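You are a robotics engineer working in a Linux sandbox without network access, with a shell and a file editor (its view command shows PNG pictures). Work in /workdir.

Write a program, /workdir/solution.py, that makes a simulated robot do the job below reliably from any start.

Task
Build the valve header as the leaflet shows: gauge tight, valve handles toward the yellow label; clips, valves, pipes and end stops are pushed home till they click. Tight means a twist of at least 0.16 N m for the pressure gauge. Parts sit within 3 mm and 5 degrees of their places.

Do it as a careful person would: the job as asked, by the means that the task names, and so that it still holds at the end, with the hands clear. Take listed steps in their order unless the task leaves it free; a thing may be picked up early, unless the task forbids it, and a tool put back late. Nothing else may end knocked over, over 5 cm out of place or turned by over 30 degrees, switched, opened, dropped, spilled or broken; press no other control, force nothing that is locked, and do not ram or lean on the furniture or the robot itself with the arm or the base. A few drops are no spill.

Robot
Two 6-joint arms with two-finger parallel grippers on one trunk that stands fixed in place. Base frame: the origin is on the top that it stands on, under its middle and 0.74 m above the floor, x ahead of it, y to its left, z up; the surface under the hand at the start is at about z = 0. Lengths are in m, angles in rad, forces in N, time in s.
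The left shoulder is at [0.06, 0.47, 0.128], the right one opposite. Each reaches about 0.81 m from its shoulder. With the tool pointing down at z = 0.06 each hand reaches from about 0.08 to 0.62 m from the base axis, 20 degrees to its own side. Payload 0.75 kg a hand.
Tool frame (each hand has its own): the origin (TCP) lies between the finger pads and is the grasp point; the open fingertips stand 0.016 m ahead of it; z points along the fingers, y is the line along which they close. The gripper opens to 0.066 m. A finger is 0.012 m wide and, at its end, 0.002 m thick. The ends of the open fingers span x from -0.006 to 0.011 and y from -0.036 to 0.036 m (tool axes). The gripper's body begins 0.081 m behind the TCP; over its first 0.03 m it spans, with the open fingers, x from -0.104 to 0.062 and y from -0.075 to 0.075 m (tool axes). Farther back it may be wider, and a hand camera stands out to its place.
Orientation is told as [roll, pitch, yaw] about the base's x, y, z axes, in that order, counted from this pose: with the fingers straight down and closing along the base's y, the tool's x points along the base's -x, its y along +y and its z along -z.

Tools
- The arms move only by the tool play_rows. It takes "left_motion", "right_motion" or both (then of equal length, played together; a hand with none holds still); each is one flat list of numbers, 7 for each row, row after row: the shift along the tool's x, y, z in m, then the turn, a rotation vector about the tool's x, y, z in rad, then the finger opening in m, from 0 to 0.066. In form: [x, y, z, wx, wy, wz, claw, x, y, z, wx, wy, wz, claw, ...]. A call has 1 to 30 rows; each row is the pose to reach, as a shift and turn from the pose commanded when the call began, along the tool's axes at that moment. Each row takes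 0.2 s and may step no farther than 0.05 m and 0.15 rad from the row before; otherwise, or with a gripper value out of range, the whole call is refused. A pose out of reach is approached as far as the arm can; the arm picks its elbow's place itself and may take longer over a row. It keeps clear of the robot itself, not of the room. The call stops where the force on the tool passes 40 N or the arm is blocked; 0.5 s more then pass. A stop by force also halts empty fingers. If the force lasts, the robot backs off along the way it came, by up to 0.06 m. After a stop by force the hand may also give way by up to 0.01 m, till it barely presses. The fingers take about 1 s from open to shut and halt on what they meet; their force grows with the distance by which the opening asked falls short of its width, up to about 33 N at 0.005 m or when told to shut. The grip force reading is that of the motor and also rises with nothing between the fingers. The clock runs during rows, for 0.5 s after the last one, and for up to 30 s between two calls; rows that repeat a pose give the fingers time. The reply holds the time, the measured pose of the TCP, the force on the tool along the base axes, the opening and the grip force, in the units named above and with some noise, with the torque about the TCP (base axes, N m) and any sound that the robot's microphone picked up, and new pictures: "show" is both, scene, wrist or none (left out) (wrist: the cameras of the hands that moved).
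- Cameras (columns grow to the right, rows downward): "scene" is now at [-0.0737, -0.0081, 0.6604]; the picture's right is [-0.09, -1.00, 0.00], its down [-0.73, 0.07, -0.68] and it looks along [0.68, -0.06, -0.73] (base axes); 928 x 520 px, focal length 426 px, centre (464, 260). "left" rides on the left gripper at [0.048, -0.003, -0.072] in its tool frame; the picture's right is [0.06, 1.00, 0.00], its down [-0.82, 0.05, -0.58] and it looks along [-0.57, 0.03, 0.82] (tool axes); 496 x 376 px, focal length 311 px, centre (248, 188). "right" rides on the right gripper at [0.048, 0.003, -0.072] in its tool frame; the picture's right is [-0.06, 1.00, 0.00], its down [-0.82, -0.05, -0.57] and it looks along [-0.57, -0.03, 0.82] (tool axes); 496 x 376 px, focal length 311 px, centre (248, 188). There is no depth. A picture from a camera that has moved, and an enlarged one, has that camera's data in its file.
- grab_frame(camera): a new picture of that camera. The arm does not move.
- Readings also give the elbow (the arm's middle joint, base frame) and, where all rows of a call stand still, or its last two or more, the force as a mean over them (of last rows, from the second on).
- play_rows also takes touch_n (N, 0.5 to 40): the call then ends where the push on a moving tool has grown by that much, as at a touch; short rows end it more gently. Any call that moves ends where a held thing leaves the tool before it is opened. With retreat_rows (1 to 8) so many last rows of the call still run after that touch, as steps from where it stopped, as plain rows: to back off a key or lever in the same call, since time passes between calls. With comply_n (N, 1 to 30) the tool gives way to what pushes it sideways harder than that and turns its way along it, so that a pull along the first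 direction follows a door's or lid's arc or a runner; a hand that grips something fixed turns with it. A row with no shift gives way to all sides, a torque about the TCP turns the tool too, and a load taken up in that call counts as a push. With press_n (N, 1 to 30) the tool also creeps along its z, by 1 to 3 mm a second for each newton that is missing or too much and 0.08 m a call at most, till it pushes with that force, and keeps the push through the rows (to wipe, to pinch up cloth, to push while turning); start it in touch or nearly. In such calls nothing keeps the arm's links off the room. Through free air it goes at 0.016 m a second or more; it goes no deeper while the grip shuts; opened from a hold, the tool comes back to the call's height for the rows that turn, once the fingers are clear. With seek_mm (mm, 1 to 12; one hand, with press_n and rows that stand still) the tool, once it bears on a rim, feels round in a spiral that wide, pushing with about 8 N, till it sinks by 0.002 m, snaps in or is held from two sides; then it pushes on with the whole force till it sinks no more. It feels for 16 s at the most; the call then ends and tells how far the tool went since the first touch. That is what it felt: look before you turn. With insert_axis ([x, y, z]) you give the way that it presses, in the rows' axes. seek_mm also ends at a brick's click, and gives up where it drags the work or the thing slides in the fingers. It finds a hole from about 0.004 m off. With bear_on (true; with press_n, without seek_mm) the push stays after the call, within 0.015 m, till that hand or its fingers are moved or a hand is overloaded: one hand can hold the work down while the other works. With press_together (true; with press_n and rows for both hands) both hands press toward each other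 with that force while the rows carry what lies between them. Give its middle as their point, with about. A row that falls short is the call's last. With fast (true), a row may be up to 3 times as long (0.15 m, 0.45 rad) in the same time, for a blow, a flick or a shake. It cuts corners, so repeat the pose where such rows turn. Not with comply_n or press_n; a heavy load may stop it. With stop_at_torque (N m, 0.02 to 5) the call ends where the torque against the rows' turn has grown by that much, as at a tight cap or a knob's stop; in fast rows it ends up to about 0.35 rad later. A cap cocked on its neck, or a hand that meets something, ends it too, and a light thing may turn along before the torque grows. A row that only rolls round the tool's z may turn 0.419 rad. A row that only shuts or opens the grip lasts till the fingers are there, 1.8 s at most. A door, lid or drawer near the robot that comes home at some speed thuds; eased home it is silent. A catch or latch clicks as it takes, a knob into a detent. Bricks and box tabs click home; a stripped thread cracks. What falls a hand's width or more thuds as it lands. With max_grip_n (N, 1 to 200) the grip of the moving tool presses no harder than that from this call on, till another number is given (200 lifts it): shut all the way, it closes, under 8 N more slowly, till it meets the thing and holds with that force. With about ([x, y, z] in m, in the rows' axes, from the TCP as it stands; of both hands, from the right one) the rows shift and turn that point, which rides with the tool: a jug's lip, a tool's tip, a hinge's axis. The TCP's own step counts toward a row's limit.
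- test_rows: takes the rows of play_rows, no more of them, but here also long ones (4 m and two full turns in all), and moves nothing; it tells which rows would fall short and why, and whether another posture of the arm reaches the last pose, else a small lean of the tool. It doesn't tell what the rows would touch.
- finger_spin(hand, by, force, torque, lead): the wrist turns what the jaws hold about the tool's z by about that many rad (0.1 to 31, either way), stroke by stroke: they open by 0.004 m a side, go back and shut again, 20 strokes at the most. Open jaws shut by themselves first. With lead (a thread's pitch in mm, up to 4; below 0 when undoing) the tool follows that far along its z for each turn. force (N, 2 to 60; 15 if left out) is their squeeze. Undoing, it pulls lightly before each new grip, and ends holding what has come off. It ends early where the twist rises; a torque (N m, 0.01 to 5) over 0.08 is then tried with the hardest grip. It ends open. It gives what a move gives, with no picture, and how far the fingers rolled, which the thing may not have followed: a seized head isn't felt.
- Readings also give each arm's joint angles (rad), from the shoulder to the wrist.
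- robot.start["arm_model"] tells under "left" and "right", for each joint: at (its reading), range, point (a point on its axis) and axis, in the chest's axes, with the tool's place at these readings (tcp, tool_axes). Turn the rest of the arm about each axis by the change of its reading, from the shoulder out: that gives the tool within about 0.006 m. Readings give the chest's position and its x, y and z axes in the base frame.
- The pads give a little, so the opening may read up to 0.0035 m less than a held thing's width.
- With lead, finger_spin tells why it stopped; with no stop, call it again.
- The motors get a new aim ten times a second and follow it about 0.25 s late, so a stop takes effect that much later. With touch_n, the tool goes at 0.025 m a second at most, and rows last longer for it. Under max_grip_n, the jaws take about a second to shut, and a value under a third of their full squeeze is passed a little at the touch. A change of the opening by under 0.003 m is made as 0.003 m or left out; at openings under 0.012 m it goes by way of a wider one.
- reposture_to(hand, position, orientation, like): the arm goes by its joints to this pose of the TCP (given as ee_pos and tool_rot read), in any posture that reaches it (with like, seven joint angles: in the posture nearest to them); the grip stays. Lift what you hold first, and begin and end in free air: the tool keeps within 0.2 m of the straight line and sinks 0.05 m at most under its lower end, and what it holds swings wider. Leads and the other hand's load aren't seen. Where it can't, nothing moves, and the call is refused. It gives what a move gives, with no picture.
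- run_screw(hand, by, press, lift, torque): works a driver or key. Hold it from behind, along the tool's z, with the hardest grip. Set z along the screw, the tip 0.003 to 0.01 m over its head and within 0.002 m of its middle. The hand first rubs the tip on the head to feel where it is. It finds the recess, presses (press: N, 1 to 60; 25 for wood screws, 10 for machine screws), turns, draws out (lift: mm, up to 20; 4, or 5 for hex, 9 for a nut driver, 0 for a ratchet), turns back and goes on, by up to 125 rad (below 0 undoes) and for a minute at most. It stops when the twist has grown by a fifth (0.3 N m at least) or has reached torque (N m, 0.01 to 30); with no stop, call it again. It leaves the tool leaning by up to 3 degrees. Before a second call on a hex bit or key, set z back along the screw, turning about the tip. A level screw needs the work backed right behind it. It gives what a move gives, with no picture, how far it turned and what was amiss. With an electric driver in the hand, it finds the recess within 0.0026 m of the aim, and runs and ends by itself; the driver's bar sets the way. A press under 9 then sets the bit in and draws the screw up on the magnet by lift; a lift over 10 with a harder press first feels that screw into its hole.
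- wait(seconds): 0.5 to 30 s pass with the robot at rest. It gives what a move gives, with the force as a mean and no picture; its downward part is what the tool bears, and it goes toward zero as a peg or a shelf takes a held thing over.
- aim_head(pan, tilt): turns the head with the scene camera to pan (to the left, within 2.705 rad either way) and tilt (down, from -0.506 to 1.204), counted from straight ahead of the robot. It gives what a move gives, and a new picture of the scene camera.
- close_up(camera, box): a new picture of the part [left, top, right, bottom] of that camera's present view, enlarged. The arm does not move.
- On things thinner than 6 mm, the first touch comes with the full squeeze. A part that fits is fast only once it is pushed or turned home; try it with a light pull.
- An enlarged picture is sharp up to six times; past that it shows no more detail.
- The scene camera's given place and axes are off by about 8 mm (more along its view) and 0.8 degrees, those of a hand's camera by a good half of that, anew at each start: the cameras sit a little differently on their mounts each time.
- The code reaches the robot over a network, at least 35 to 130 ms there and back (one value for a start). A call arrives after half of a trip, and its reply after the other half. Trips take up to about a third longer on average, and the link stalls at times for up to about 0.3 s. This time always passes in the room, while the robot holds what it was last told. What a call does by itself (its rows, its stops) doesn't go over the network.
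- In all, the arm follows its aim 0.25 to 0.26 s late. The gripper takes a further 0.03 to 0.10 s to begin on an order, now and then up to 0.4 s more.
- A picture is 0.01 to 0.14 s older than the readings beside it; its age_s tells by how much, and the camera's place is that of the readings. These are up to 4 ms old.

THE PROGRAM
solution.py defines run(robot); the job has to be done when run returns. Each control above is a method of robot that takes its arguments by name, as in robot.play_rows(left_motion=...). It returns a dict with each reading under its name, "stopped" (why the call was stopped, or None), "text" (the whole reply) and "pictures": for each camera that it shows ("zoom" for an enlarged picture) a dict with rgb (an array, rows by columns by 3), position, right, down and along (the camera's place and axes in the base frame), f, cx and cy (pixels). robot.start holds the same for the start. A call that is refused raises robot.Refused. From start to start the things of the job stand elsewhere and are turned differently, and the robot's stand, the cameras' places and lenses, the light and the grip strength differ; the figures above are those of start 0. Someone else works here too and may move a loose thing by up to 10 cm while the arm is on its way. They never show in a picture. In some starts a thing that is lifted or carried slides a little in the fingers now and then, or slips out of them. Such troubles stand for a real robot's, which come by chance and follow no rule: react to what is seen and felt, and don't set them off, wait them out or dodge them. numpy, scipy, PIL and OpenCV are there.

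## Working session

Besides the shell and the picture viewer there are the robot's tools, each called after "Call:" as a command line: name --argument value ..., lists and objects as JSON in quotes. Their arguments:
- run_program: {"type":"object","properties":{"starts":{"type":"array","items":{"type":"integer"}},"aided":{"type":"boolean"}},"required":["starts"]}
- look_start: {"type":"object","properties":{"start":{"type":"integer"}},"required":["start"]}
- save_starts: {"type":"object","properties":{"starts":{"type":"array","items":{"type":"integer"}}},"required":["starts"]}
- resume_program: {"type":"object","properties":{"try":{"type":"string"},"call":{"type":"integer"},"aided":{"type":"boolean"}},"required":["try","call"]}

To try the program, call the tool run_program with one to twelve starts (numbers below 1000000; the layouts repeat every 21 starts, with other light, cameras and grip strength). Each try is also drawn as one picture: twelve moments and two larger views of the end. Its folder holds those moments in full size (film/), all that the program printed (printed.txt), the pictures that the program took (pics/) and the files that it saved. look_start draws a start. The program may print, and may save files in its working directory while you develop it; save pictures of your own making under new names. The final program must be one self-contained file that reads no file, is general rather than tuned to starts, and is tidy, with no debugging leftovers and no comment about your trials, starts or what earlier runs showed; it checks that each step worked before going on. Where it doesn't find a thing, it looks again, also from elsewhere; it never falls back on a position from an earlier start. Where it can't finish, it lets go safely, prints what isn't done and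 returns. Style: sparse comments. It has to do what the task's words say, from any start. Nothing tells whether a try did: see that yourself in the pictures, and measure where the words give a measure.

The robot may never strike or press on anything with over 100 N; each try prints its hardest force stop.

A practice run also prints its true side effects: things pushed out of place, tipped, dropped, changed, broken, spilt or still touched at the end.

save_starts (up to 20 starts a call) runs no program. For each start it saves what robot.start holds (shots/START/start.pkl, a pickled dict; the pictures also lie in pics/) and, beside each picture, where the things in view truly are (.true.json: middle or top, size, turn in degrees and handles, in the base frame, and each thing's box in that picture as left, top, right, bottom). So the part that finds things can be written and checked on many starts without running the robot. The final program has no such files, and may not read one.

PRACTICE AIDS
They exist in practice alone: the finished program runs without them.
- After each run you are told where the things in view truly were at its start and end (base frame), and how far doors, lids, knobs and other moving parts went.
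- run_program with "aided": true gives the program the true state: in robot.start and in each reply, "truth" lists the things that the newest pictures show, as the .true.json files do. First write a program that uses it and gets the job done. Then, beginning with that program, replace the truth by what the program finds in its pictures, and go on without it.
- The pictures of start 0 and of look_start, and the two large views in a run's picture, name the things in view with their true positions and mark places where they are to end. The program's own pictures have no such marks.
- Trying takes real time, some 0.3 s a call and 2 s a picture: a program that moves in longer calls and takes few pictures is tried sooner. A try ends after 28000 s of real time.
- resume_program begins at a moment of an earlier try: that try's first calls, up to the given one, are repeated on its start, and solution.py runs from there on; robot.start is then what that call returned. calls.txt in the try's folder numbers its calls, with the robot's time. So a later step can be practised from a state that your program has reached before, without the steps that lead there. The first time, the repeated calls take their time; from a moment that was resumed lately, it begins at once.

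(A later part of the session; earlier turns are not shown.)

```bash
cd /workdir; cat src/e_bench.py; cat dev/tail.py dev/full.py dev/x.py dev/S; cat mk.sh
```

```text
# ---------------------------------------------------------------- the bench

TABLE = np.array([[200., -550], [690, 550]])
FOUND, SURE = .48, .65


class Bench:
    """Where everything is, as last seen."""

    def __init__(self):
        self.board = self.mount = None
        self.clutter = []
        self.parts = make_parts()

    def __getitem__(self, name):
        return next(p for p in self.parts if p.name == name)

    def base(self):
        return None if self.board is None else BOARD.at(self.board) + MOUNT.at(self.mount)

    def shape(self, *without):
        placed = [p.shape.at(p.T) for p in self.parts if p.T is not None and p not in without]
        return join([self.base()] + self.clutter + placed)

    def ground(self, P):
        if self.board is None:
            return BOARD_TOP + 0 * P[..., 0]
        x, y, _ = apply(inv(self.board), P).T
        on_board = (BOARD_X[0] < x) & (x < BOARD_X[1]) & (np.abs(y) < BOARD_Y)
        return BOARD_TOP * on_board + 16 * ((np.abs(x) < 55) & (np.abs(y) < 170))

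    def on_table(self, p, slack=0):
        inside = (p[:2] > TABLE[0] - slack).all() and (p[:2] < TABLE[1] + slack).all()
        return inside and all(leaflet.distance(p[None]).min() > 25 for leaflet in self.clutter[:1])

    def straddles(self, part, T):
        return np.ptp(self.ground(apply(T, part.skin))) > 0

    def tipped(self, part, T):
        """How a part at T comes to rest, hanging over an edge if need be."""
        for _ in range(3):
            c, P = part.centre(T), apply(T, part.skin)
            lift = np.c_[np.ones(len(P)), np.cross(P - c, Z)[:, :2]]
            z, *w = linprog([1, 0, 0], -lift, P[:, 2] - self.ground(P), bounds=[(None, None), (-.2, .2), (-.2, .2)]).x
            T = shifted(turn([*w, 0], c) @ T, z * Z)
        return T

    def settled(self, part, T, ray):
        """The pose T, slid along the line of sight till the part lies on what is under it."""
        under = self.base().only(self.base().kind == BOX).near(part.centre(T), part.radius + 40)
        step = ray / abs(ray[2])
        P = apply(T, part.skin)
        for s in np.arange(P[:, 2].min() + 1, -30, -.5):
            if under.distance(P + s * step).min(initial=9) > (-3.5 if s > P[:, 2].min() else -1.3):
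                break
        return shifted(T, (s - 1) * step)


class Search:
    """Looks for a part in one view, by the colours that the known things leave unexplained."""

    def __init__(self, view, bench, part, hidden=None, near=None):
        self.view, self.bench, self.part, self.near = view, bench, part, near
        self.known = join([bench.shape(part), hidden])
        self.cell = max(1.4, part.radius / 22)
        far = view.depth(view.on_level(view.size / 2, 20)) if near is None else max(view.depth(near), 60)
        self.scale = max(1., self.cell * view.f / far)
        size = tuple(np.round(view.size / self.scale).astype(int))
        cells = (np.dstack(np.meshgrid(*map(np.arange, size))) + .5) * self.scale
        P = view.on_level(cells, 25)[..., :2]
        table = (view.rays(cells)[..., 2] < 0) & (P > TABLE[0] - 60).all(-1) & (P < TABLE[1] + 60).all(-1) | (near is not None)
        self.maps = {s: cv2.resize(view.stuff[s], size, interpolation=cv2.INTER_AREA) * table for s in part.stuffs}
        self.free = np.ones(size[::-1], np.float32)
        if self.known is not None:
            k = self.known
            top = k.hulls()[..., 2].max(1)
            flat = (k.stuff == WOOD) | ((top < BOARD_TOP + 18) & (k.half.max(1) > 60) & (k.half.max(1) < 200))
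            self.free -= view.paint(k.only(~flat), self.scale)
            for s in self.maps:
                same = (k.stuff == s) | ((s == GREY) & (k.stuff == BLACK))
                self.maps[s] *= self.free * (1 - cv2.dilate(view.paint(k.only(same), self.scale), np.ones((3, 3))))
        self.any = np.max(list(self.maps.values()), 0)

    def seeds(self):
        view, near, blur = self.view, self.near, self.part.radius / self.cell / 2.5
        heat = np.prod([cv2.GaussianBlur(m, (0, 0), blur) for m in self.maps.values()], 0) ** (1 / len(self.maps))
        if len(self.maps) == 1:
            heat = heat - cv2.GaussianBlur(self.any, (0, 0), 2.5 * blur)
        rows, columns = np.nonzero((heat == cv2.dilate(heat, np.ones((int(3 * blur) | 1,) * 2))) & (heat > .02))
        out = []
        for i in np.argsort(-heat[rows, columns]):
            uv = (np.array([columns[i], rows[i]]) + .5) * self.scale - .5
            p = view.on_level(uv, 25)
            if view.rays(uv)[2] < 0 and self.bench.on_table(p, self.part.radius / 4) and (near is None or norm((p - near)[:2]) < self.part.radius + 15):
                out.append(uv)
        return out[:4]

    def match(self, T, reach):
        """How well the colours agree with the part at T, at the best shift within reach cells."""
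        view, shape = self.view, self.part.shape.at(T)
        uv = (view.project(shape.hulls().reshape(-1, 3)) + .5) / self.scale - .5
        lo = np.maximum(np.floor(uv.min(0)) - 3, -reach).astype(int)
        hi = np.minimum(np.ceil(uv.max(0)) + 4, np.array(self.free.shape[::-1]) + reach).astype(int)
        if (hi - lo).min() < 4:
            return -1., np.zeros(2)
        grid = np.dstack(np.meshgrid(np.arange(lo[0], hi[0]), np.arange(lo[1], hi[1])))
        first, far = shape.cast(view.eye, view.eye + view.rays((grid.reshape(-1, 2) + .5) * self.scale - .5))
        label = np.where(np.isfinite(far), shape.stuff[first], -1).reshape(grid.shape[:2])
        inside = (label >= 0) & (label < WOOD)
        rim = (cv2.dilate((label >= 0).astype(np.uint8), np.ones((7, 7))) > 0) & (label < 0)

        def total(image, template):
            window = cv2.warpAffine(image, np.c_[np.eye(2), reach - lo], tuple(hi - lo + 2 * reach), flags=cv2.INTER_NEAREST)
            return cv2.matchTemplate(window, template.astype(np.float32), cv2.TM_CCORR)

        score = sum(total(m, label == s) for s, m in self.maps.items()) - .25 * total(self.free, inside)
        shown = inside.sum() if reach else .3 * inside.sum() + .7 * total(self.free, inside)
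        score = score / (shown + 1) - .6 * total(self.any, rim) / (rim.sum() + 1)
        _, best, _, at = cv2.minMaxLoc(score.astype(np.float32))
        return best, (np.array(at) - reach) * self.scale

    def placed(self, rest, uv):
        height = self.part.centre(rest)[2]
        level = self.bench.ground(self.view.on_level(uv, BOARD_TOP + height))
        return shifted(rest, self.view.on_level(uv, level + height) - height * Z)

    def variants(self, T):
        """T, and how else a part near an edge may lie and look much the same."""
        part, out = self.part, [T]
        ray = part.centre(T) - self.view.eye
        for v in (0 * X, 9 * X, -9 * X, 9 * Y, -9 * Y):
            if part.radius < 100 and self.bench.straddles(part, shifted(T, v)):
                levels = [shifted(T, (z - part.foot(T)) * Z) for z in (0, BOARD_TOP)]
                for A in levels + [shifted(self.bench.tipped(part, shifted(T, v)), -v)]:
                    A = shifted(A, (part.centre(A) - part.centre(T))[2] * (ray / ray[2] - Z))
                    if all(angle(A[2, :3], B[2, :3]) > 8 * DEG or abs(part.foot(A) - part.foot(B)) > 10 for B in out):
                        out.append(A)
        return out

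    def polish(self, T, shift=2., spin=7., tilt=1.5):
        """The part's pose near T, and how sure that is."""
        part = self.part
        tilt = max(tilt, 7 * (part.radius < 100 and self.bench.straddles(part, T)))
        S = leeway([shift, shift, .3], [tilt, tilt, spin])
        fit = Fit([self.view], part.shape, T, S, self.known, part.middle, tries=200)
        return fit.score + .6 * self.match(fit.T, 0)[0] - .002 * fit.x @ fit.x - self.oddness(fit.T), fit.T

    def oddness(self, T):
        """How far a pose lies inside other things or hangs in the air."""
        part = self.part
        if self.known is None or part.kind == 'pipe':
            return 0
        inside = self.known.near(part.centre(T), part.radius).distance(apply(T, part.skin)).min(0, initial=0)
        return 1.5 * ramp(inside, -3, -6).mean() + .15 * (9 < part.foot(T) - self.bench.ground(part.centre(T)) < 19)

    def visible(self, T):
        P = apply(T, self.part.skin)
        return np.mean((self.known.cast(self.view.eye, P)[1] > .985) & self.view.inside(self.view.project(P)))

    def candidates(self):
        """The best pose at each likely place, the surest first."""
        step = 7.5 if self.part.radius > 100 else 15
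        places = []
        for uv in self.seeds():
            matches = [(*self.match(self.placed(rest, uv), 16), rest) for rest in self.part.lying(step)]
            places.append(sorted(((s, self.placed(rest, uv + shift)) for s, shift, rest in matches), key=lambda g: -g[0]))
        least, out = max([.08] + [.4 * guesses[0][0] for guesses in places]), []
        for guesses in places:
            chosen = []
            for score, T in guesses:
                alike = [C for C in chosen if norm(C[2, :3] - T[2, :3]) < .1]
                if score > max(least, .55 * guesses[0][0]) and len(alike) < 2 and all(unlike(self.part, T, C) > 1 for C in chosen):
                    chosen.append(T)
            poses = [A for i, T in enumerate(chosen) for A in (self.variants(T) if i < 3 else [T])]
            out.append(surest(self.polish(T, self.cell * 1.5, step / 2) for T in poses))
        return sorted((f for f in out if f[1] is not None and self.bench.on_table(self.part.centre(f[1]))), key=lambda f: -f[0])

    def find(self):
        """The surest pose; a part that fits badly may lean on something."""
        score, T = surest(self.candidates())
        if .2 < score < .6:
            leaning = surest(self.polish(T, 3, 10, 14) for _ in range(3))
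            if leaning[0] > score + .1:
                return leaning
        return score, T


def surest(found):
    return max(found, key=lambda f: f[0], default=(0., None))


def unlike(part, A, B):
    """How far two poses of a part differ; 1 is 10 mm or 35 degrees."""
    turned = np.arccos(np.clip((np.einsum('ij,nij->n', A[:3, :3], (B @ part.twins)[:, :3, :3]).max() - 1) / 2, -1, 1))
    return max(norm(part.centre(A) - part.centre(B)) / 10, turned / (35 * DEG))


# ======== DEV
import pickle, time, os, traceback, json
np.set_printoptions(precision=1,suppress=True,linewidth=200)
LOGF=open('log.txt','w'); T00=time.time()
def log(*a): print(f'[{PX.n}]',*a,file=LOGF,flush=True)
class Proxy:
    n=0; truth=None; clock=0
    def bind(s,r,n0): s.r=r; s.start=r.start; s.Refused=r.Refused; s.n=n0; s.n0=n0; s.wait_t=0
    def __getattr__(s,k):
        if k.startswith('__') or k=='r': raise AttributeError(k)
        def call(**kw):
            t=time.time(); rep=getattr(s.r,k)(**kw); s.n+=1; s.wait_t+=time.time()-t
            s.clock=rep.get('clock',s.clock)
            if rep.get('truth'): s.truth=rep['truth']
            for cam,pic in (rep.get('pictures') or {}).items():
                name=f'p{s.n:04d}_{cam}.png'; cv2.imwrite(name,np.ascontiguousarray(pic['rgb'][...,::-1]),[cv2.IMWRITE_PNG_COMPRESSION,1]); pic['file']=name; PICS.append({a:b for a,b in pic.items() if a!='rgb'})
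            odd=[l for l in rep['text'].splitlines() if l.strip() and not l.startswith(('left_','right_','clock','chest','head pan','left joints','right joints','truth','stopped','stops so far')) and 'pics/' not in l and k not in ('close_up','grab_frame')]
            if odd or rep['stopped']: log('   !',k,(rep['stopped'] or '')[:110],odd)
            return rep
        return call
    def __reduce__(s): return (getpx,())
def getpx(): return PX
PX=Proxy(); PICS=[]
def draw(view,items,others=None):
    im=np.ascontiguousarray((view.rgb[...,::-1]*255).astype(np.uint8))
    for i,sh in enumerate(items):
        e=Edges(view,sh,others,2000)
        for u,b in zip(e.uv,e.border): cv2.circle(im,tuple((u*8).astype(int)),6,[(0,255,0),(255,0,255)][i%2] if b else (0,160,255),-1,cv2.LINE_AA,3)
    return im
def tru(part):
    th=PX.truth or []
    th=th['things'] if isinstance(th,dict) else th
    c=[t for t in th if part.kind in t['name'] and (part.colour or '') in t['name'] and 'mount' not in t['name'] and 'board' not in t['name']]
    c=sorted(c,key=lambda t:-t['centre'][2] if not(part.home) else norm(np.array(t['centre'])*1e3-part.centre()))[:1]
    return ' '.join(f"true{np.array(t['centre'])*1e3} {t['yaw']} {t['tilt']}" for t in c)
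def wrap(cls,name,after=None,before=None):
    f=getattr(cls,name)
    def g(*a,**k):
        b=before(*a,**k) if before else None
        r=f(*a,**k)
        if after: after(r,b,*a,**k)
        return r
    setattr(cls,name,g)
def D(A,B): v,w=gap(A,B); return f'{v}{w/DEG}'
LAST=[]
wrap(Fit,'__init__',lambda r,b,s,*a,**k:(LAST.append(s),LAST.__delitem__(slice(0,-4))))
def snap(tag,fit):
    for i,v in enumerate(fit.views): cv2.imwrite(f'o{PX.n:04d}_{tag}{i}.jpg',draw(v,[fit.shape.at(fit.T)],fit.others))
wrap(Eyes,'locate',lambda r,b,s,h,*a,**k:(log('  locate',h.name,'%.2f n%d'%(LAST[-1].score,LAST[-1].count),D(b,h.pose())),snap('loc',LAST[-1])),lambda s,h,*a,**k:h.pose())
wrap(Eyes,'calibrate',lambda r,b,s,h,*a:log('lens',h.name,D(lens(h.side),h.lens),h.error[:6]/DEG,h.error[6:9]))
def _spot(r,b,s,view,part,hidden,T=None,*a):
    if T is not None:
        log('  spot',part.name,'%.2f'%r[0],r[1] is not None and D(T,r[1]))
        if r[1] is not None: cv2.imwrite(f'o{PX.n:04d}_spot.jpg',draw(view,[part.shape.at(r[1])],hidden))
wrap(Eyes,'spot',_spot)
wrap(Eyes,'check_grip',lambda r,b,s,h,*a:(log('  grip %.2f w%.1f'%(r,h.width),D(inv(b),inv(h.grip)),tru(h.held)),snap('grip',LAST[-1])),lambda s,h,*a:h.grip)
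wrap(Eyes,'held_pose',lambda r,b,s,h,spot,*a:(log('  held %.2f'%r[1],'off',r[0][:3,3]-spot,'tilt',r[0][:2,2]/DEG,'yaw %.1f'%(np.arctan2(r[0][1,0],r[0][0,0])/DEG),'dgrip',D(inv(b),inv(h.grip)),tru(h.held)),log('     fits',[round(f.score,2) for f in LAST[-4:]],[(f.S@f.x)[:3] for f in LAST[-3:]]),snap('heldA',LAST[-4]),snap('heldB',LAST[-1])),lambda s,h,*a:h.grip)
wrap(Planner,'pick',lambda r,b,s:log('plan',s.part.name,r[0].name,'w',r[2],'firm',r[3],'cost %.1f'%s.total,'z',(s.part.T@r[1])[:3,2]*10,'at',s.part.centre(),'%.0fs'%(time.time()-b)),lambda s:time.time())
wrap(Planner,'put',lambda r,b,s,h,f:log(' put',r[2],r[0][:3,3],'z',(r[0]@r[1]@h.grip)[:3,2]*10,'%.0fs'%(time.time()-b)),lambda *a:time.time())
wrap(Hand,'slide',lambda r,b,s,T,*a,**k:log('    slide',D(T,s.pose()),'F',s.force,'load %.1f'%s.load))
wrap(Hand,'jaws',lambda r,b,s,o,**k:log('    jaws',o,'-> %.1f'%s.width,s.reply[s.name+'_finger_force']))
SERVO=open('servo.pkl','wb')
wrap(Hand,'follow',lambda r,b,s,path,*a,**k:(pickle.dump(dict(side=s.side,q0=b[0],c0=b[1],path=np.array(path),cmd=inverse(s.side,s.aim)[0],q=s.q,load=s.load,trim=b[2],force=s.force,held=s.held and s.held.name),SERVO),SERVO.flush()),lambda s,*a,**k:(s.q,inverse(s.side,s.aim)[0],s.trim.copy()))
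wrap(Hand,'bear',lambda r,b,s,f:log('    bear',f,D(b,s.pose()),'F',s.force,s.heard),lambda s,f:s.pose())
wrap(Hand,'stir',lambda r,b,s,T,rad:log('    seek',rad,D(T,s.pose()),'F',s.force))
wrap(Hand,'twist',lambda r,b,s,*a:log('    twist %.2f q5 %.2f -> %.2f z %.1f'%(r,b,s.q[5],s.pose()[2,3])),lambda s,*a:s.q[5])
wrap(Eyes,'ends',lambda r,b,s,v,p,*a:p.kind=='valve' and log('  ends',p.name,'%.2f %.2f lead %.2f'%(LAST[-2].score,LAST[-1].score,p.lead),r[:3,2]*10))
wrap(Eyes,'seated',lambda r,b,s,p:(log('NOTE seated',p.name,'%.2f %.2f'%(LAST[-2].score,r.score),D(b,r.T),tru(p)),snap('seat',r)),lambda s,p:p.T)
wrap(Eyes,'inspect',lambda r,b,s,p,poses,h=None:log('  inspect',p.name,len(poses),h and h.name,p.T is not None and (p.centre(),p.T[:3,2]*10)))
def _bench(r,b,s):
    log('mount',s.bench.mount[:3,3],'clutter',[c.c[0] for c in s.bench.clutter])
    for p in s.bench.parts: log(' ',p.name,p.T is not None and (p.centre(),p.T[:3,2]*10))
    cv2.imwrite('o0000_bench.jpg',draw(s.wide,[s.bench.shape()]))
wrap(Eyes,'find_bench',_bench)
def save(job,tag,extra=None):
    for v in [job.eyes.wide]+[h.wide for h in job.hands]: v.fields={}; v.stuff=v.rgb=v.smooth=v.raw=v.lines=None
    for h in job.hands: h.reply={}
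    pickle.dump((PX.n,todict(job),extra),open(f'state{PX.n}.pkl','wb')); log('SAVED',tag,PX.n,'t=%.0f real=%.0f robot=%.0f'%(PX.clock,time.time()-T00,PX.wait_t))
CL={c.__name__:c for c in (Job,Eyes,Hand,Bench,Part,Shape,View,Grips)}
def todict(o,memo=None):
    memo={} if memo is None else memo
    if id(o) in memo: return memo[id(o)]
    if o is PX: return '<robot>'
    if type(o).__name__ in CL:
        d=memo[id(o)]={'__cls':type(o).__name__}
        d.update({k:todict(v,memo) for k,v in vars(o).items() if k not in ('grips','marks')}); return d
    if isinstance(o,list): l=memo[id(o)]=[]; l+=[todict(v,memo) for v in o]; return l
    return o
def fromdict(o,memo):
    if id(o) in memo: return memo[id(o)]
    if isinstance(o,str) and o=='<robot>': return PX
    if isinstance(o,dict) and '__cls' in o:
        x=memo[id(o)]=object.__new__(CL[o['__cls']]); x.marks=None
        vars(x).update({k:fromdict(v,memo) for k,v in o.items() if k!='__cls'}); return x
    if isinstance(o,list): l=memo[id(o)]=[]; l+=[fromdict(v,memo) for v in o]; return l
    return o
def load(robot,path):
    robot=getattr(robot,'r',robot)
    n,d,extra=pickle.load(open(path,'rb')); PX.bind(robot,n); job=fromdict(d,{})
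    for p,new in zip(job.bench.parts,make_parts()):
        vars(p).update({k:v for k,v in vars(new).items() if k not in vars(p) or k in('shape','skin','rests','twins','middle','radius')})
    job.hands[0].other,job.hands[1].other=job.hands[::-1]
    for o,new in zip([job]+job.hands,[{'failed':[]}]+[dict(astray=False,loaded_reach=655.,span=h.width,firm=True) for h in job.hands]): vars(o).update({k:v for k,v in new.items() if k not in vars(o)})
    JOB.append(job)
    return job,extra
EPI=open('episodes.pkl','wb'); JOB=[]; DEPTH_=[0]
wrap(View,'__init__',lambda r,b,s,pic,gain=1.:setattr(s,'src',({a:b for a,b in pic.items() if a!='rgb'},gain)))
def light(job):
    b=job.bench; cam=lambda v:v and dict(T=v.T,f=v.f,centre=v.centre,size=v.size)
    return dict(board=b.board,mount=b.mount,clutter=[c.arrays for c in b.clutter],parts=[{k:v for k,v in vars(p).items() if k in('T','home','lead','hints','missed','last','set_in')} for p in b.parts],
      hands=[dict({k:v for k,v in vars(h).items() if k not in('robot','other','reply','wide','held')},held=h.held and h.held.name,wide=cam(getattr(h,'wide',None))) for h in job.hands],
      eyes=dict({k:v for k,v in vars(job.eyes).items() if k not in ('robot','bench','hands','wide')},wide=cam(getattr(job.eyes,'wide',None))))
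def enc(a):
    if isinstance(a,View): return ('View',a.src,a.T)
    if isinstance(a,Part): return ('Part',a.name)
    if isinstance(a,Hand): return ('Hand',a.name)
    if isinstance(a,Shape): return ('Shape',a.arrays)
    if isinstance(a,dict): return ('Pic',{k:v for k,v in a.items() if k!='rgb'})
    if isinstance(a,(list,tuple)): return ('List',[enc(x) for x in a])
    return ('',a)
def record(name):
    f=getattr(Eyes,name)
    def g(s,*a,**k):
        if DEPTH_[0]: return f(s,*a,**k)
        head=pickle.dumps((light(JOB[0]),[enc(x) for x in a],{n:enc(x) for n,x in k.items()})); i=len(PICS); DEPTH_[0]=1
        try: return f(s,*a,**k)
        finally: DEPTH_[0]=0; pickle.dump(dict(name=name,n=PX.n,head=head,pics=PICS[i:],truth=PX.truth),EPI); EPI.flush()
    setattr(Eyes,name,g)
for name in ('find_bench','calibrate','locate','spot','ends','check_grip','held_pose','inspect','survey','seated'): record(name)
wrap(Job,'__init__',lambda r,b,s,*a:JOB.append(s))
class Done(BaseException): pass
def print(*a,**k):
    if k: return __import__('builtins').print(*a,**k)
    log('PRINT',*a); FAULTS.append(a)
    if len(FAULTS)>MAXF: raise Done
FAULTS=[]; MAXF=8
def run(robot):
    PX.bind(robot,0)
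    try: main(PX)
    except Done: log('DONE')
    except Exception: s=traceback.format_exc(); log(s); print(s[-200:],flush=True)
    log('END t=%.0f real=%.0f robot=%.0f'%(PX.clock,time.time()-T00,PX.wait_t))
def finish(job):
    for name in ORDER:
        part=job.bench[name]
        if not part.home:
            job.install(part); save(job,name)
def main(robot):
    job=Job(robot); job.prepare(); save(job,'prep'); finish(job)
def main(robot):
    job,_=load(robot,'/workdir/runs/035_start0/state571.pkl'); finish(job)
#!/bin/bash
for d in /workdir/runs/$1*/; do echo "== $(basename $d)"; grep -E '^\[[0-9]+\] (plan| put|PRINT|SAVED|END|DONE|   !|    seek|NOTE)|Error|Trouble' $d/log.txt | grep -v "heard: snap\|went since" | cut -c1-${W:-130} | tail -${2:-60}; done
#!/bin/bash
cd /workdir; cat src/*.py "$@" > solution.py
python3 dev/names.py
```

```bash
cd /workdir; W=200 dev/S 039_start45 200 | grep -v "went since" | tail -75
```

```text
[433]  put False [479.  432.9  12.2] z [ 0.2  1.8 -9.8] 1s
[441] plan gauge left w 50.0 firm True cost 2.6 z [ 2.8  4.8 -8.3] at [460.  399.8  10.2] 0s
[452]  put False [479.  432.9  12.2] z [ 2.4  3.9 -8.9] 1s
[460] plan gauge left w 50.0 firm True cost 2.6 z [ 2.8  4.8 -8.3] at [459.9 400.1  10.3] 0s
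[470]  put False [479.  432.9  12.2] z [ 2.3  3.8 -8.9] 1s
[478] plan gauge left w 50.0 firm True cost 3.2 z [ 2.8  4.8 -8.3] at [460.3 399.6   9.9] 0s
[489]  put False [479.  432.9  12.2] z [ 2.4  4.  -8.9] 1s
[497] plan gauge left w 50.0 firm True cost 2.4 z [ 2.9  4.8 -8.3] at [461.8 399.7  11. ] 0s
[507]  put False [479.  432.9  12.2] z [ 2.4  3.8 -8.9] 1s
[515] plan gauge left w 50.0 firm True cost 2.0 z [ 2.8  4.8 -8.3] at [461.4 399.1  11.4] 0s
[525]  put False [479.  432.9  12.2] z [ 2.2  4.1 -8.9] 1s
[533] plan gauge left w 50.0 firm True cost 2.9 z [ 2.8  4.8 -8.3] at [460.6 400.5  10.2] 0s
[543]  put False [479.  432.9  12.2] z [ 2.3  3.8 -8.9] 1s
[551] plan gauge left w 50.0 firm True cost 6.1 z [ 3.6  6.2 -7. ] at [460.6 399.9   9.6] 0s
[562]  put True [430.3  38.7  76. ] z [ 7.2 -0.1 -7. ] 0s
[588]    ! play_rows  ['heard: pop, pop']
[669] NOTE seated gauge 0.40 0.39 [ 0.4 -0.6  1.8][-0.  -0.3  2.5] true[426.  37. 107.] 90.0 0
[669] SAVED gauge 669 t=1172 real=1864 robot=1732
[669] plan blue valve right w 37.3 firm True cost 9.8 z [-3.9 -2.5 -8.9] at [ 310.2 -131.5   20.6] 4s
[680]  put False [ 301.7 -439.     0. ] z [-5.2  4.9 -7. ] 4s
[689] plan blue valve right w 37.3 firm True cost 0.2 z [ 0.9 -3.6 -9.3] at [ 299.9 -439.7   32.3] 0s
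[699]  put True [429.9 -15.6  74. ] z [ 1.   3.6 -9.3] 0s
[724] NOTE seated blue valve 0.36 0.54 [-0.4  0.   0.7][-1.5  0.9 -1. ] true[433. -16. 105.] 88.0 2
[724] SAVED blue valve 724 t=1272 real=2006 robot=1858
[724] plan white valve right w 37.3 firm True cost 14.5 z [  0.1  -0.2 -10. ] at [ 592.  -327.    25.8] 4s
[734]  put False [ 538.1 -429.    12. ] z [ -0.  -0. -10.] 4s
[742] plan white valve right w 37.3 firm True cost 8.5 z [ 0.1  6.1 -7.9] at [ 540.7 -460.1   13.1] 4s
[754]  put False [ 538.1 -459.5    0. ] z [ 0.4 -7.9 -6.1] 4s
[762] plan white valve right w 37.3 firm True cost 0.1 z [ 0.8  2.5 -9.7] at [ 542.7 -459.8   33.1] 0s
[772]  put True [429.5 -70.6  74. ] z [-0.1  2.6 -9.7] 0s
[790] NOTE seated white valve 0.32 0.54 [-0.7 -0.1 -0.1][0.8 1.2 0.8] true[433. -72. 105.] 93.0 1
[790] SAVED white valve 790 t=1389 real=2160 robot=1989
[790] plan red valve right w 62.0 firm False cost 18.4 z [ -0.1   0.4 -10. ] at [ 461.3 -301.8   25.8] 3s
[800]  put False [ 525.9 -442.8   12. ] z [  0.1  -0.2 -10. ] 4s
[808] plan red valve right w 37.3 firm True cost 8.9 z [ 4.4  2.5 -8.6] at [ 499.9 -461.2   13. ] 3s
[819]  put False [ 498.6 -461.4    0. ] z [ 7.5 -4.2 -5.1] 4s
[827] plan red valve right w 37.3 firm True cost 0.0 z [  0.1  -0.  -10. ] at [ 500.9 -460.7   32.1] 0s
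[837]  put True [ 429.  -125.6   74. ] z [ -0.   0. -10.] 0s
[858] NOTE seated red valve 0.34 0.57 [-0.2 -0.2 -0.2][-0.2  0.5 -0. ] true[ 433. -127.  105.] 91.0 0
[858] SAVED red valve 858 t=1510 real=2325 robot=2130
[858] plan red pipe left w 16 firm True cost 2.5 z [-2.2 -8.  -5.6] at [526.5 186.3  56.5] 2s
[864] PRINT red pipe: the red pipe is not to be seen
[868] plan red pipe left w 16 firm True cost 2.6 z [ 4.1 -7.2 -5.6] at [525.8 186.5  56.5] 2s
[878]  put True [ 429.  -125.6  117.5] z [ 5.7 -5.9 -5.6] 0s
[906] NOTE seated red pipe 0.40 0.60 [ 0.1  0.1 -0.8][-0.4  0.1  0. ] true[ 425. -126.  160.] 104.0 1
[906] SAVED red pipe 906 t=1600 real=2443 robot=2230
[906] plan white pipe left w 16 firm True cost 1.1 z [-3.9 -6.7 -6.3] at [451.5 186.9  56.5] 3s
[912] PRINT white pipe: the white pipe is not to be seen
[916] plan white pipe left w 16 firm True cost 1.1 z [ 2.  -7.4 -6.4] at [451.8 187.1  56.4] 3s
[919] PRINT white pipe: the white pipe is not to be seen
[923] plan white pipe left w 16 firm True cost 1.4 z [ 7.8 -0.  -6.3] at [451.8 187.1  56.5] 3s
[934]  put True [429.5 -70.6 117.5] z [ 1.8 -7.6 -6.3] 0s
[950]     seek 1.3 [-0.7  0.4  8. ][-0.8 -0.6  0.2] F [ 1.3 -2.1  2.3]
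[951]     seek 2.4 [-1.7  0.6  8.3][-0.8 -0.3  0. ] F [ 0.7 -2.   1.9]
[952]     seek 3.5 [-0.9  0.9  8.1][-0.7 -0.6  0.3] F [ 4.1 -4.2  3.4]
[975] NOTE seated white pipe 0.44 0.45 [-0.  0. -0.][ 0.2 -0.  -0. ] true[425. -72. 160.] 14.0 0
[975] SAVED white pipe 975 t=1745 real=2662 robot=2415
[975] plan blue pipe left w 16 firm True cost 0.7 z [-4.5 -4.4 -7.7] at [376.5 187.5  56.5] 4s
[985]  put True [429.9 -15.6 117.5] z [ 1.6 -6.1 -7.8] 0s
[1000]     seek 1.3 [0.  1.  1.1][0.  0.  0.2] F [-5.2  7.  -3.6]
[1010] NOTE seated blue pipe 0.46 0.59 [-0.  -0.  -0.2][0.1 0.1 0. ] true[426. -18. 160.] 150.0 0
[1010] SAVED blue pipe 1010 t=1810 real=2757 robot=2495
[1010] plan red stop right w 24 firm True cost 0.1 z [ 1.6 -0.9 -9.8] at [ 396.2 -442.    10.6] 0s
[1021]  put True [ 429.  -125.6  187. ] z [ 1.2  1.2 -9.9] 0s
[1045] NOTE seated red stop 0.41 0.59 [-0.1 -0.2  0.1][ 0.1  0.5 -0. ] true[ 425. -128.  198.] 162.0 0
[1045] SAVED red stop 1045 t=1863 real=2839 robot=2564
[1045] plan white stop left w 24 firm True cost 3.9 z [ 0.  -6.3 -7.7] at [536.1 357.8  10.5] 1s
[1055]  put True [429.5 -70.6 187. ] z [ 1.3 -5.5 -8.2] 0s
[1055] PRINT white stop: out of reach
[1056]  put False [520.  360.   -0.5] z [-0.1 -5.7 -8.2] 4s
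[1064] plan white stop left w 24 firm True cost 3.3 z [-3.2 -5.5 -7.7] at [519.8 359.5  11.4] 1s
[1074]  put True [429.5 -70.6 187. ] z [ 1.3 -5.6 -8.2] 0s
[1074] PRINT white stop: out of reach
[1074] DONE
[1074] END t=1936 real=2952 robot=2631
```

```bash
cd /workdir; W=200 dev/S 039_start45 400 | grep -v "went since" | head -60; grep -n "^\[10[4-7][0-9]\]" runs/039_start45/log.txt | cut -c1-200 | tail -32
```

```text
== 039_start45
[30] SAVED prep 30 t=61 real=102 robot=48
[30] plan header right w 15.8 firm True cost 20.2 z [ 6.5  2.6 -7.1] at [604.9 -36.   30.2] 2s
[42]  put False [ 517.1 -480.8   16. ] z [ 4.4 -5.  -7.4] 1s
[51] plan header right w 25.4 firm True cost 1.5 z [-3.7 -1.1 -9.2] at [ 521.7 -479.7   16.1] 2s
[63]  put True [429.6 -48.   57.5] z [ 0.   3.9 -9.2] 0s
[82] NOTE seated header 0.46 0.51 [-0.   0.3 -0.8][ 0. -0.  0.] true[425. -59.  66.] 90.0 0
[82] SAVED header 82 t=153 real=225 robot=159
[82] plan first clip left w 45.0 firm True cost 0.9 z [  0.1   0.  -10. ] at [558.  255.6  26.2] 0s
[92]  put True [430.6  77.3  58.5] z [ -0.   -0.6 -10. ] 0s
[104]     seek 1.3 [ 0.4 -1.5  8.1][-0.6 -0.8  0.1] F [-8.   8.2 -0.1]
[105]     seek 2.4 [ 0.4 -1.5  8.1][-0.8 -0.5  0.2] F [ 2.2 -1.5  6.5]
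[106]     seek 3.5 [ 0.3 -1.3  8.2][-0.6 -1.   0. ] F [-1.   2.2  3.6]
[120]     seek 1.3 [ 0.5 -1.1  8.1][-0.5 -0.7  0.1] F [-0.2 -0.1  4.6]
[121]     seek 2.4 [-0.1 -1.   7.9][-0.6 -0.6  0.3] F [-1.   2.3  3.4]
[122]     seek 3.5 [-0.1 -1.   8. ][-0.7 -0.7  0.2] F [0.4 0.5 5.7]
[130]     seek 1.3 [ 0.2 -0.6  8.2][-0.5 -0.4  0.1] F [ 1.5 -1.1  3.8]
[131]     seek 2.4 [-0.3 -0.6  7.9][-0.8 -0.5  0.2] F [ 0.8 -0.2  4.8]
[132]     seek 3.5 [-0.2  0.4  8.2][-0.5 -0.7  0.1] F [ 1.4 -0.5  5.4]
[134] PRINT first clip: it does not go in
[135]  put False [480. 240.  14.] z [ 0.2 -1.3 -9.9] 2s
[143] plan first clip left w 45.0 firm True cost 0.1 z [ 0.  -2.  -9.8] at [480.5 239.   27.6] 0s
[153]  put True [430.6  77.3  58.5] z [ 0.  -2.2 -9.8] 0s
[168]     seek 1.3 [ 0.  -1.2  8.6][-0.7 -0.9  0.2] F [-5.   3.8  2. ]
[169]     seek 2.4 [-0.2 -1.5  8.7][-1.  -0.7  0.2] F [-1.9  2.8  4.9]
[170]     seek 3.5 [-0.4  0.1  8.3][-1.  -0.7  0.2] F [-3.8  4.1  1.1]
[181]     seek 1.3 [ 0.2 -0.9  8.1][-0.6 -0.6  0.2] F [ 2.8 -2.2  5.7]
[182]     seek 2.4 [ 0.1 -0.8  8.2][-0.9 -0.8  0.2] F [-2.2  1.7  0.4]
[183]     seek 3.5 [-0.5 -0.6  7.9][-0.7 -0.6  0.3] F [ 1.9 -1.1  3. ]
[197]     seek 1.3 [-0.  -1.3  8.1][-0.7 -0.8  0.1] F [-5.4  4.6  0.9]
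[198]     seek 2.4 [-0.1 -0.5  7.8][-0.3 -0.5  0.3] F [0.3 1.2 6.9]
[199]     seek 3.5 [-0.4 -0.5  7.8][-0.4 -0.6  0.2] F [ 3.4 -2.4  4.5]
[201] PRINT first clip: it does not go in
[202]  put False [480. 240.  14.] z [-0.3 -2.4 -9.7] 1s
[210] plan first clip left w 45.0 firm True cost 0.1 z [-0.  -1.9 -9.8] at [479.2 240.1  27.2] 0s
[220]  put True [430.6  77.3  58.5] z [ 0.1 -2.1 -9.8] 0s
[229]     seek 1.3 [-0.  -1.5  8.4][-0.6 -0.6  0.2] F [-3.   2.5  1.8]
[230]     seek 2.4 [-0.4 -2.4  8. ][-0.9 -0.8 -0. ] F [-1.2  1.3  3.2]
[231]     seek 3.5 [-0.4 -0.9  8.1][-0.8 -0.7  0.2] F [ 3.6 -3.4  4.9]
[239]     seek 1.3 [ 0.3 -0.5  8.4][-0.6 -0.8  0.1] F [-7.3  6.4  1.1]
[240]     seek 2.4 [ 0.1 -1.5  8. ][-0.8 -0.7  0.1] F [0.3 1.1 4.2]
[241]     seek 3.5 [-0.3  0.2  7.9][-0.6 -0.7  0.1] F [-5.   5.4  1.3]
[252]     seek 1.3 [ 0.1 -0.8  8.3][-0.5 -0.4  0.2] F [-8.9  8.2  1.7]
[253]     seek 2.4 [-0.1 -1.5  8.5][-0.9 -0.7  0.4] F [-0.2 -0.5  5.1]
[254]     seek 3.5 [-0.4 -1.3  8.2][-0.8 -0.8  0.2] F [-0.4  1.2  2.7]
[256] PRINT first clip: it does not go in
[257]  put False [480. 240.  14.] z [-0.4 -2.4 -9.7] 1s
[265] plan first clip left w 45.0 firm True cost 0.1 z [ 0.1 -2.1 -9.8] at [480.7 238.3  27.5] 0s
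[275]  put True [430.6  77.3  58.5] z [ 0.1 -2.1 -9.8] 0s
[290]     seek 1.3 [ 0.2 -0.2  8.6][-0.6 -0.4  0.2] F [-6.5  5.8  2.6]
[291]     seek 2.4 [ 0.3 -0.5  8.6][-0.6 -0.7  0.3] F [-7.7  7.6  1. ]
[292]     seek 3.5 [-0.  -1.4  8.5][-0.6 -0.7  0.4] F [ 1.9 -1.3  5.1]
[306]     seek 1.3 [0.6 0.  7.7][-0.4 -0.3  0.2] F [-2.2  2.8  1.8]
[307]     seek 2.4 [-0.1  0.2  7.7][-0.3 -0.3  0.2] F [-1.1  1.4  5.1]
[308]     seek 3.5 [-0.1  1.1  2.2][-0.1 -0.2  0.3] F [ 1.4  0.2 -0.3]
[318] NOTE seated first clip 0.39 0.44 [ 0.  -0.3 -0.2][ 0.  -0.1 -0.2] true[427.  74.  68.] 90.0 0
[318] SAVED first clip 318 t=600 real=947 robot=850
[318] plan second clip right w 45.0 firm True cost 0.0 z [  0.    0.1 -10. ] at [ 506.1 -341.1   26.2] 0s
[328]  put True [ 428.6 -173.3   58.5] z [ -0.1   0.5 -10. ] 0s
[340]     seek 1.3 [-0.7  1.   9. ][ 0.6 -0.8 -0. ] F [-3.5 -3.   5.9]
991:[1048]   spot white stop 0.68 [-0.6 -1.1 -0. ][-0.3  0.2  0. ]
992:[1049]     slide [-1.8 -1.3 -0.5][-0.   0.1 -0.3] F [-5.9 -1.8 -0.9] load 0.0
993:[1050]   locate left 0.17 n10 [-0.3 -0.4 -1.3][-0.1  0.  -0. ]
994:[1051]   spot white stop 0.74 [-0.1  0.5 -0. ][ 0.4  1.1 -0. ]
995:[1052]     slide [1.6 0.1 0.9][-0.1 -0.2  0.5] F [ 4.7  0.9 -0.6] load 0.0
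996:[1053]     jaws 0 -> 22.8 33.1
997:[1054]     slide [-1.3  0.3 -1.6][ 0.1  0.2 -0.1] F [-4.6 -0.7 -1.6] load 0.1
998:[1055]   grip 0.46 w22.8 [ 1.2 -0.1  0.7][0.9 4.7 0.7] true[528. 355.  32.] -93.0 0
999:[1055]  put True [429.5 -70.6 187. ] z [ 1.3 -5.5 -8.2] 0s
1000:[1055] PRINT white stop: out of reach
1001:[1056]  put False [520.  360.   -0.5] z [-0.1 -5.7 -8.2] 4s
1002:[1058]   grip 0.47 w22.8 [-0.1  0.  -0. ][-0.2 -0.1 -0.2] true[511. 358.  33.] -93.0 4
1003:[1059]   locate left 0.22 n28 [-0.  0. -0.][ 0.  0. -0.]
1004:[1060]     slide [ 0.2 -0.5 -0.3][ 0.2  0.  -0.3] F [-0.1  0.1 -1.9] load 0.1
1005:[1061]     slide [-0.2 -0.6  3.8][-0.3 -0.1  0. ] F [-3.6  0.7  2.8] load 0.1
1006:[1062]     bear 0 [0.  0.1 0.1][0. 0. 0.] F [ 2.7  0.7 -2.5] 
1007:[1063]     jaws 36.3 -> 35.7 0.0
1008:[1064]     slide [ 1.1 -1.   0.5][ 0.1 -0.3  0.1] F [6.3 0.4 0. ] load 0.0
1009:[1064] plan white stop left w 24 firm True cost 3.3 z [-3.2 -5.5 -7.7] at [519.8 359.5  11.4] 1s
1010:[1066]   locate left 0.20 n15 [-0.4 -0.5 -0.8][-0.1  0.   0. ]
1011:[1067]   spot white stop 0.68 [-0.2  1.3 -0.9][ 0.3  0.2 -0. ]
1012:[1068]     slide [-0.6  0.1 -2.2][0.  0.1 0.2] F [-1.2  0.1 -2.1] load 0.0
1013:[1069]   locate left 0.17 n11 [-0.3 -0.7 -1. ][-0.1  0.  -0. ]
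1014:[1070]   spot white stop 0.71 [ 0.5  0.  -0.2][ 0.  -0.2 -0. ]
1015:[1071]     slide [0.2 0.1 0.7][-0.3 -0.1 -0.1] F [ 2.   0.1 -0.4] load 0.0
1016:[1072]     jaws 0 -> 22.8 32.6
1017:[1073]     slide [-0.7  0.2 -0.6][-0.   0.1 -0. ] F [-1.2  0.3 -1.4] load 0.1
1018:[1074]   grip 0.45 w22.8 [1.  0.  0.2][0.9 4.6 0.6] true[511. 358.  33.] -93.0 1
1019:[1074]  put True [429.5 -70.6 187. ] z [ 1.3 -5.6 -8.2] 0s
1020:[1074] PRINT white stop: out of reach
1021:[1074] DONE
1022:[1074] END t=1936 real=2952 robot=2631
```

```bash
cd /workdir; awk -F'[][]' '$2>=92 && $2<=134' runs/039_start45/log.txt | cut -c1-190; awk -F'[][]' '$2>=298 && $2<=318' runs/039_start45/log.txt | cut -c1-190
```

```text
[92]   grip 0.28 w44.8 [ 1.1  0.2 -2. ][-0.1  3.4  0.2] true[552. 253.  44.] 165.0 0
[92]  put True [430.6  77.3  58.5] z [ -0.   -0.6 -10. ] 0s
[94]   grip 0.36 w44.8 [-0.4 -0.1  0.3][ 0.2 -0.9  0.1] true[426.  74.  90.] 90.0 5
[95]   locate left 0.35 n305 [ 0.4  1.3 -0.5][ 0.2  0.  -0. ]
[96]     slide [0.3 1.9 0.7][-0.   0.1  0.2] F [-8.1  8.  -2.6] load 0.1
[98]   held 0.40 off [ 0.2  2.3 -0.5] tilt [0.1 1.4] yaw -0.3 dgrip [-0.1  0.  -0.2][ 0.1 -1.4  0.1] true[425.  76.  81.] 90.0 4
[98]      fits [0.4, 0.36, 0.33, 0.03] [array([-0.1, -1.5,  0.4]), array([-0.2, -0.1, -0. ]), array([-0., -0., -0.])]
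[99]     slide [ 0.2  0.3 -1.1][ 0.1  0.  -0.1] F [-6.6  8.1 -3.1] load 0.1
[101]   held 0.38 off [ 0.1 -0.7 -2. ] tilt [-0.1  0.1] yaw -0.5 dgrip [-0.1  0.   0. ][-0.1 -0.3  0.1] true[425.  73.  80.] 90.0 3
[101]      fits [0.38, 0.35, 0.34, 0.03] [array([-0.2, -1.4,  0.5]), array([-0.2, -0.1, -0.1]), array([-0., -0., -0.])]
[102]     slide [0.5 0.1 0.6][-0.2 -0.2  0.4] F [ 2.7 -2.7  2.4] load 0.1
[103]     slide [ 0.4 -0.3 12.3][-0.6 -0.5 -0.2] F [-3.2  3.2 10.2] load 0.1
[104]     seek 1.3 [ 0.4 -1.5  8.1][-0.6 -0.8  0.1] F [-8.   8.2 -0.1]
[105]     seek 2.4 [ 0.4 -1.5  8.1][-0.8 -0.5  0.2] F [ 2.2 -1.5  6.5]
[106]     seek 3.5 [ 0.3 -1.3  8.2][-0.6 -1.   0. ] F [-1.   2.2  3.6]
[107]     slide [ 1.1 -1.2  0.4][-0.1 -0.2 -0. ] F [ 4.1 -3.6 -1.5] load 0.1
[108]   grip 0.38 w44.8 [ 0.4 -0.1 -0.2][ 0.1  2.3 -0.3] true[426.  70.  86.] 90.0 2
[109]     slide [-0.6 -0.9 -1. ][-0.2 -0.2 -0.1] F [ 4.7 -5.1  0.1] load 0.1
[111]   held 0.38 off [-1.3 -0.5 -2.2] tilt [-0.1  1.6] yaw -0.8 dgrip [-0.2 -0.  -0.1][ 0.2 -1.4  0.2] true[425.  73.  80.] 89.0 4
[111]      fits [0.38, 0.36, 0.34, 0.04] [array([ 0.6, -1.8,  0.6]), array([ 0.1, -0.5,  0.3]), array([-0., -0., -0.])]
[112]     slide [-1.1 -0.8  0.8][-0.1 -0.2 -0.2] F [ 0.3 -0.3 -0.5] load 0.1
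[114]   held 0.40 off [-1.1 -1.9  0.2] tilt [-0.3 -0.3] yaw -0.5 dgrip [ 0.  -0.   0.1][-0.1  0.5 -0.1] true[425.  72.  82.] 89.0 3
[114]      fits [0.4, 0.37, 0.34, 0.03] [array([ 0.7, -1.8,  0.6]), array([ 0.1, -0.5,  0.2]), array([0. , 0. , 0.1])]
[115]     slide [-0.1  0.1  1.1][ 0.2 -0.  -0.2] F [-1.3  1.6 -1. ] load 0.1
[117]   held 0.40 off [ 0.  -1.   0.1] tilt [-0.   0.1] yaw -0.7 dgrip [-0.1 -0.   0.1][ 0.  -0.2  0.1] true[426.  73.  82.] 89.0 3
[117]      fits [0.4, 0.38, 0.34, 0.03] [array([ 0.4, -1.6,  0.4]), array([ 0.1, -0.5,  0.2]), array([ 0., -0.,  0.])]
[118]     slide [0.7 0.4 2.3][-0.2  0.   0.2] F [-4.2  3.7 -1.1] load 0.1
[119]     slide [ 0.7 -0.8 12.3][-0.8 -0.4  0.2] F [-5.1  4.7  7.8] load 0.1
[120]     seek 1.3 [ 0.5 -1.1  8.1][-0.5 -0.7  0.1] F [-0.2 -0.1  4.6]
[121]     seek 2.4 [-0.1 -1.   7.9][-0.6 -0.6  0.3] F [-1.   2.3  3.4]
[122]     seek 3.5 [-0.1 -1.   8. ][-0.7 -0.7  0.2] F [0.4 0.5 5.7]
[123]     slide [-0.3  0.2 -1.6][0.2 0.2 0.2] F [ 0.5 -1.3 -1.5] load 0.1
[124]   grip 0.38 w44.8 [ 0.7  0.  -0.9][0.8 1.6 0.3] true[426.  72.  84.] 90.0 1
[125]     slide [ 0.3 -0.6 -0.9][ 0.  -0.1 -0.1] F [ 2.  -1.8 -0.4] load 0.1
[127]   held 0.35 off [-0.5  0.3 -2.4] tilt [-0.1  0.2] yaw -0.3 dgrip [-0.  -0.   0.1][ 0.  -0.2 -0. ] true[426.  74.  79.] 90.0 2
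[127]      fits [0.35, 0.37, 0.34, 0.03] [array([ 1. , -1.9,  0.8]), array([ 0.3, -0.8,  0.4]), array([-0., -0., -0.])]
[128]     slide [0.5 0.4 0.6][ 0.  0. -0.] F [ 1.  -1.4  1.5] load 0.1
[129]     slide [ 0.5  0.1 12.2][-0.6 -0.5 -0. ] F [ 3.1 -2.1 11.5] load 0.1
[130]     seek 1.3 [ 0.2 -0.6  8.2][-0.5 -0.4  0.1] F [ 1.5 -1.1  3.8]
[131]     seek 2.4 [-0.3 -0.6  7.9][-0.8 -0.5  0.2] F [ 0.8 -0.2  4.8]
[132]     seek 3.5 [-0.2  0.4  8.2][-0.5 -0.7  0.1] F [ 1.4 -0.5  5.4]
[133]     slide [ 0.7 -0.7 -0.5][-0.2 -0.1  0.4] F [ 6.8 -7.4  1.6] load 0.1
[134]   grip 0.36 w44.8 [ 0.7  0.  -0.5][ 0.2  3.7 -0.2] true[427.  72.  85.] 90.0 1
[134] PRINT first clip: it does not go in
[298]     slide [ 0.3  0.2 -2.3][-0.1  0.   0.1] F [ 3.2 -3.5 -1.6] load 0.1
[300]   held 0.38 off [ 0.4  0.1 -2.3] tilt [-1.2 -0.1] yaw 0.9 dgrip [ 0.1  0.  -0.1][-0.1  0.1 -0. ] true[428.  73.  79.] 90.0 3
[300]      fits [0.38, 0.39, 0.35, 0.1] [array([ 0.6, -1.6, -0.3]), array([ 0.8, -1.2,  0.5]), array([ 0. , -0.2, -0.1])]
[301]     slide [ 0.2 -0.4  1.7][-0.2 -0.2 -0.1] F [ 4.6 -3.3  0.9] load 0.1
[303]   held 0.38 off [ 0.4 -2.4  0.5] tilt [0.4 0.2] yaw -1.6 dgrip [-0.  0.  0.][-0.2  0.1 -0. ] true[427.  72.  83.] 88.0 3
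[303]      fits [0.38, 0.46, 0.35, 0.29] [array([ 0.4, -1.7, -0.4]), array([ 0.8, -1.2,  0.5]), array([-0.1, -0.9, -0.6])]
[304]     slide [ 0.3 -0.3 -0.5][ 0.  -0.2  0.1] F [ 3.7 -3.2 -0.4] load 0.1
[305]     slide [ 0.5 -0.3  8.7][-0.3 -0.4 -0.2] F [0.8 0.1 7. ] load 0.1
[306]     seek 1.3 [0.6 0.  7.7][-0.4 -0.3  0.2] F [-2.2  2.8  1.8]
[307]     seek 2.4 [-0.1  0.2  7.7][-0.3 -0.3  0.2] F [-1.1  1.4  5.1]
[308]     seek 3.5 [-0.1  1.1  2.2][-0.1 -0.2  0.3] F [ 1.4  0.2 -0.3]
[309]     slide [-0.2  0.2  4. ][ 0.1 -0.1 -0.1] F [-9.3  7.4 -1.7] load 0.1
[310]     bear 7.0 [ 0.1 -0.2 -2.3][ 0.3  0.1 -0.1] F [ 1.5 -1.3  9.4] 
[311]    ! play_rows  ['heard: snap']
[311]     bear 16.379310344827587 [ 0.2 -0.3 -1.4][ 0.1 -0.1  0. ] F [-1.6  1.4 22.9] snap
[312]     bear 0 [ 0.1 -0.2  0.2][ 0.5  0.2 -0.1] F [-10.2  10.2  -5.9] snap
[313]     jaws 58.3 -> 58.5 0.1
[314]     slide [-1.2 -1.2 -0.1][0.1 0.1 0.1] F [-1.6  0.9 -2.1] load 0.0
[318] NOTE seated first clip 0.39 0.44 [ 0.  -0.3 -0.2][ 0.  -0.1 -0.2] true[427.  74.  68.] 90.0 0
[318] SAVED first clip 318 t=600 real=947 robot=850
[318] plan second clip right w 45.0 firm True cost 0.0 z [  0.    0.1 -10. ] at [ 506.1 -341.1   26.2] 0s
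```

```bash
cd /workdir; ls runs/039_start45 | grep -E "^[op]0(09[7-9]|10[01]|30[0-3])"; cat dev/mont.py; grep -iE "mount|header|clip" runs/039_start45/printed.txt | head; ls runs/039_start45 | grep -vE "^[op][0-9]"
```

```text
o0098_heldA0.jpg
o0098_heldB0.jpg
o0101_heldA0.jpg
o0101_heldB0.jpg
o0300_heldA0.jpg
o0300_heldB0.jpg
o0303_heldA0.jpg
o0303_heldB0.jpg
p0097_zoom.png
p0098_zoom.png
p0100_zoom.png
p0101_zoom.png
p0300_zoom.png
p0302_zoom.png
p0303_zoom.png
import sys, cv2, numpy as np
FIT=__name__=='__main__'
def mont(files,out,cols,scale=1.0,crop=None,labels=None):
    import os; ims=[]; files=[f for f in files if not isinstance(f,str) or os.path.exists(f)]
    for i,f in enumerate(files):
        im=cv2.imread(f) if isinstance(f,str) else f.copy()
        if crop: im=im[crop[1]:crop[3],crop[0]:crop[2]]
        im=cv2.resize(im,None,fx=scale,fy=scale,interpolation=cv2.INTER_AREA if scale<1 else cv2.INTER_CUBIC)
        if scale>0 and im.shape[1]>scale*620: im=cv2.resize(im,None,fx=scale*600/im.shape[1],fy=scale*600/im.shape[1],interpolation=cv2.INTER_AREA) if isinstance(f,str) and FIT else im
        t=labels[i] if labels else (f[-22:] if isinstance(f,str) else str(i))
        cv2.putText(im,t,(3,14),0,0.45,(0,0,0),3); cv2.putText(im,t,(3,14),0,0.45,(0,255,255),1)
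        ims.append(im)
    h=max(i.shape[0] for i in ims); w=max(i.shape[1] for i in ims)
    rows=(len(ims)+cols-1)//cols
    M=np.zeros((rows*h,cols*w,3),np.uint8)
    for k,im in enumerate(ims):
        M[k//cols*h:k//cols*h+im.shape[0],k%cols*w:k%cols*w+im.shape[1]]=im
    cv2.imwrite(out,M)
if __name__=='__main__':
    mont(sys.argv[4:],sys.argv[1],int(sys.argv[2]),float(sys.argv[3]))
calls.txt
episodes.pkl
film
film.png
log.txt
pics
printed.txt
servo.pkl
solution.py
state1010.pkl
state1045.pkl
state30.pkl
state318.pkl
state423.pkl
state669.pkl
state724.pkl
state790.pkl
state82.pkl
state858.pkl
state906.pkl
state975.pkl
```

```bash
cd /workdir/runs/039_start45; python3 ../../dev/mont.py ../../view/m.jpg 2 1.2 p0100_zoom.png o0101_heldA0.jpg p0101_zoom.png o0101_heldB0.jpg
```

```text
(no output)
```

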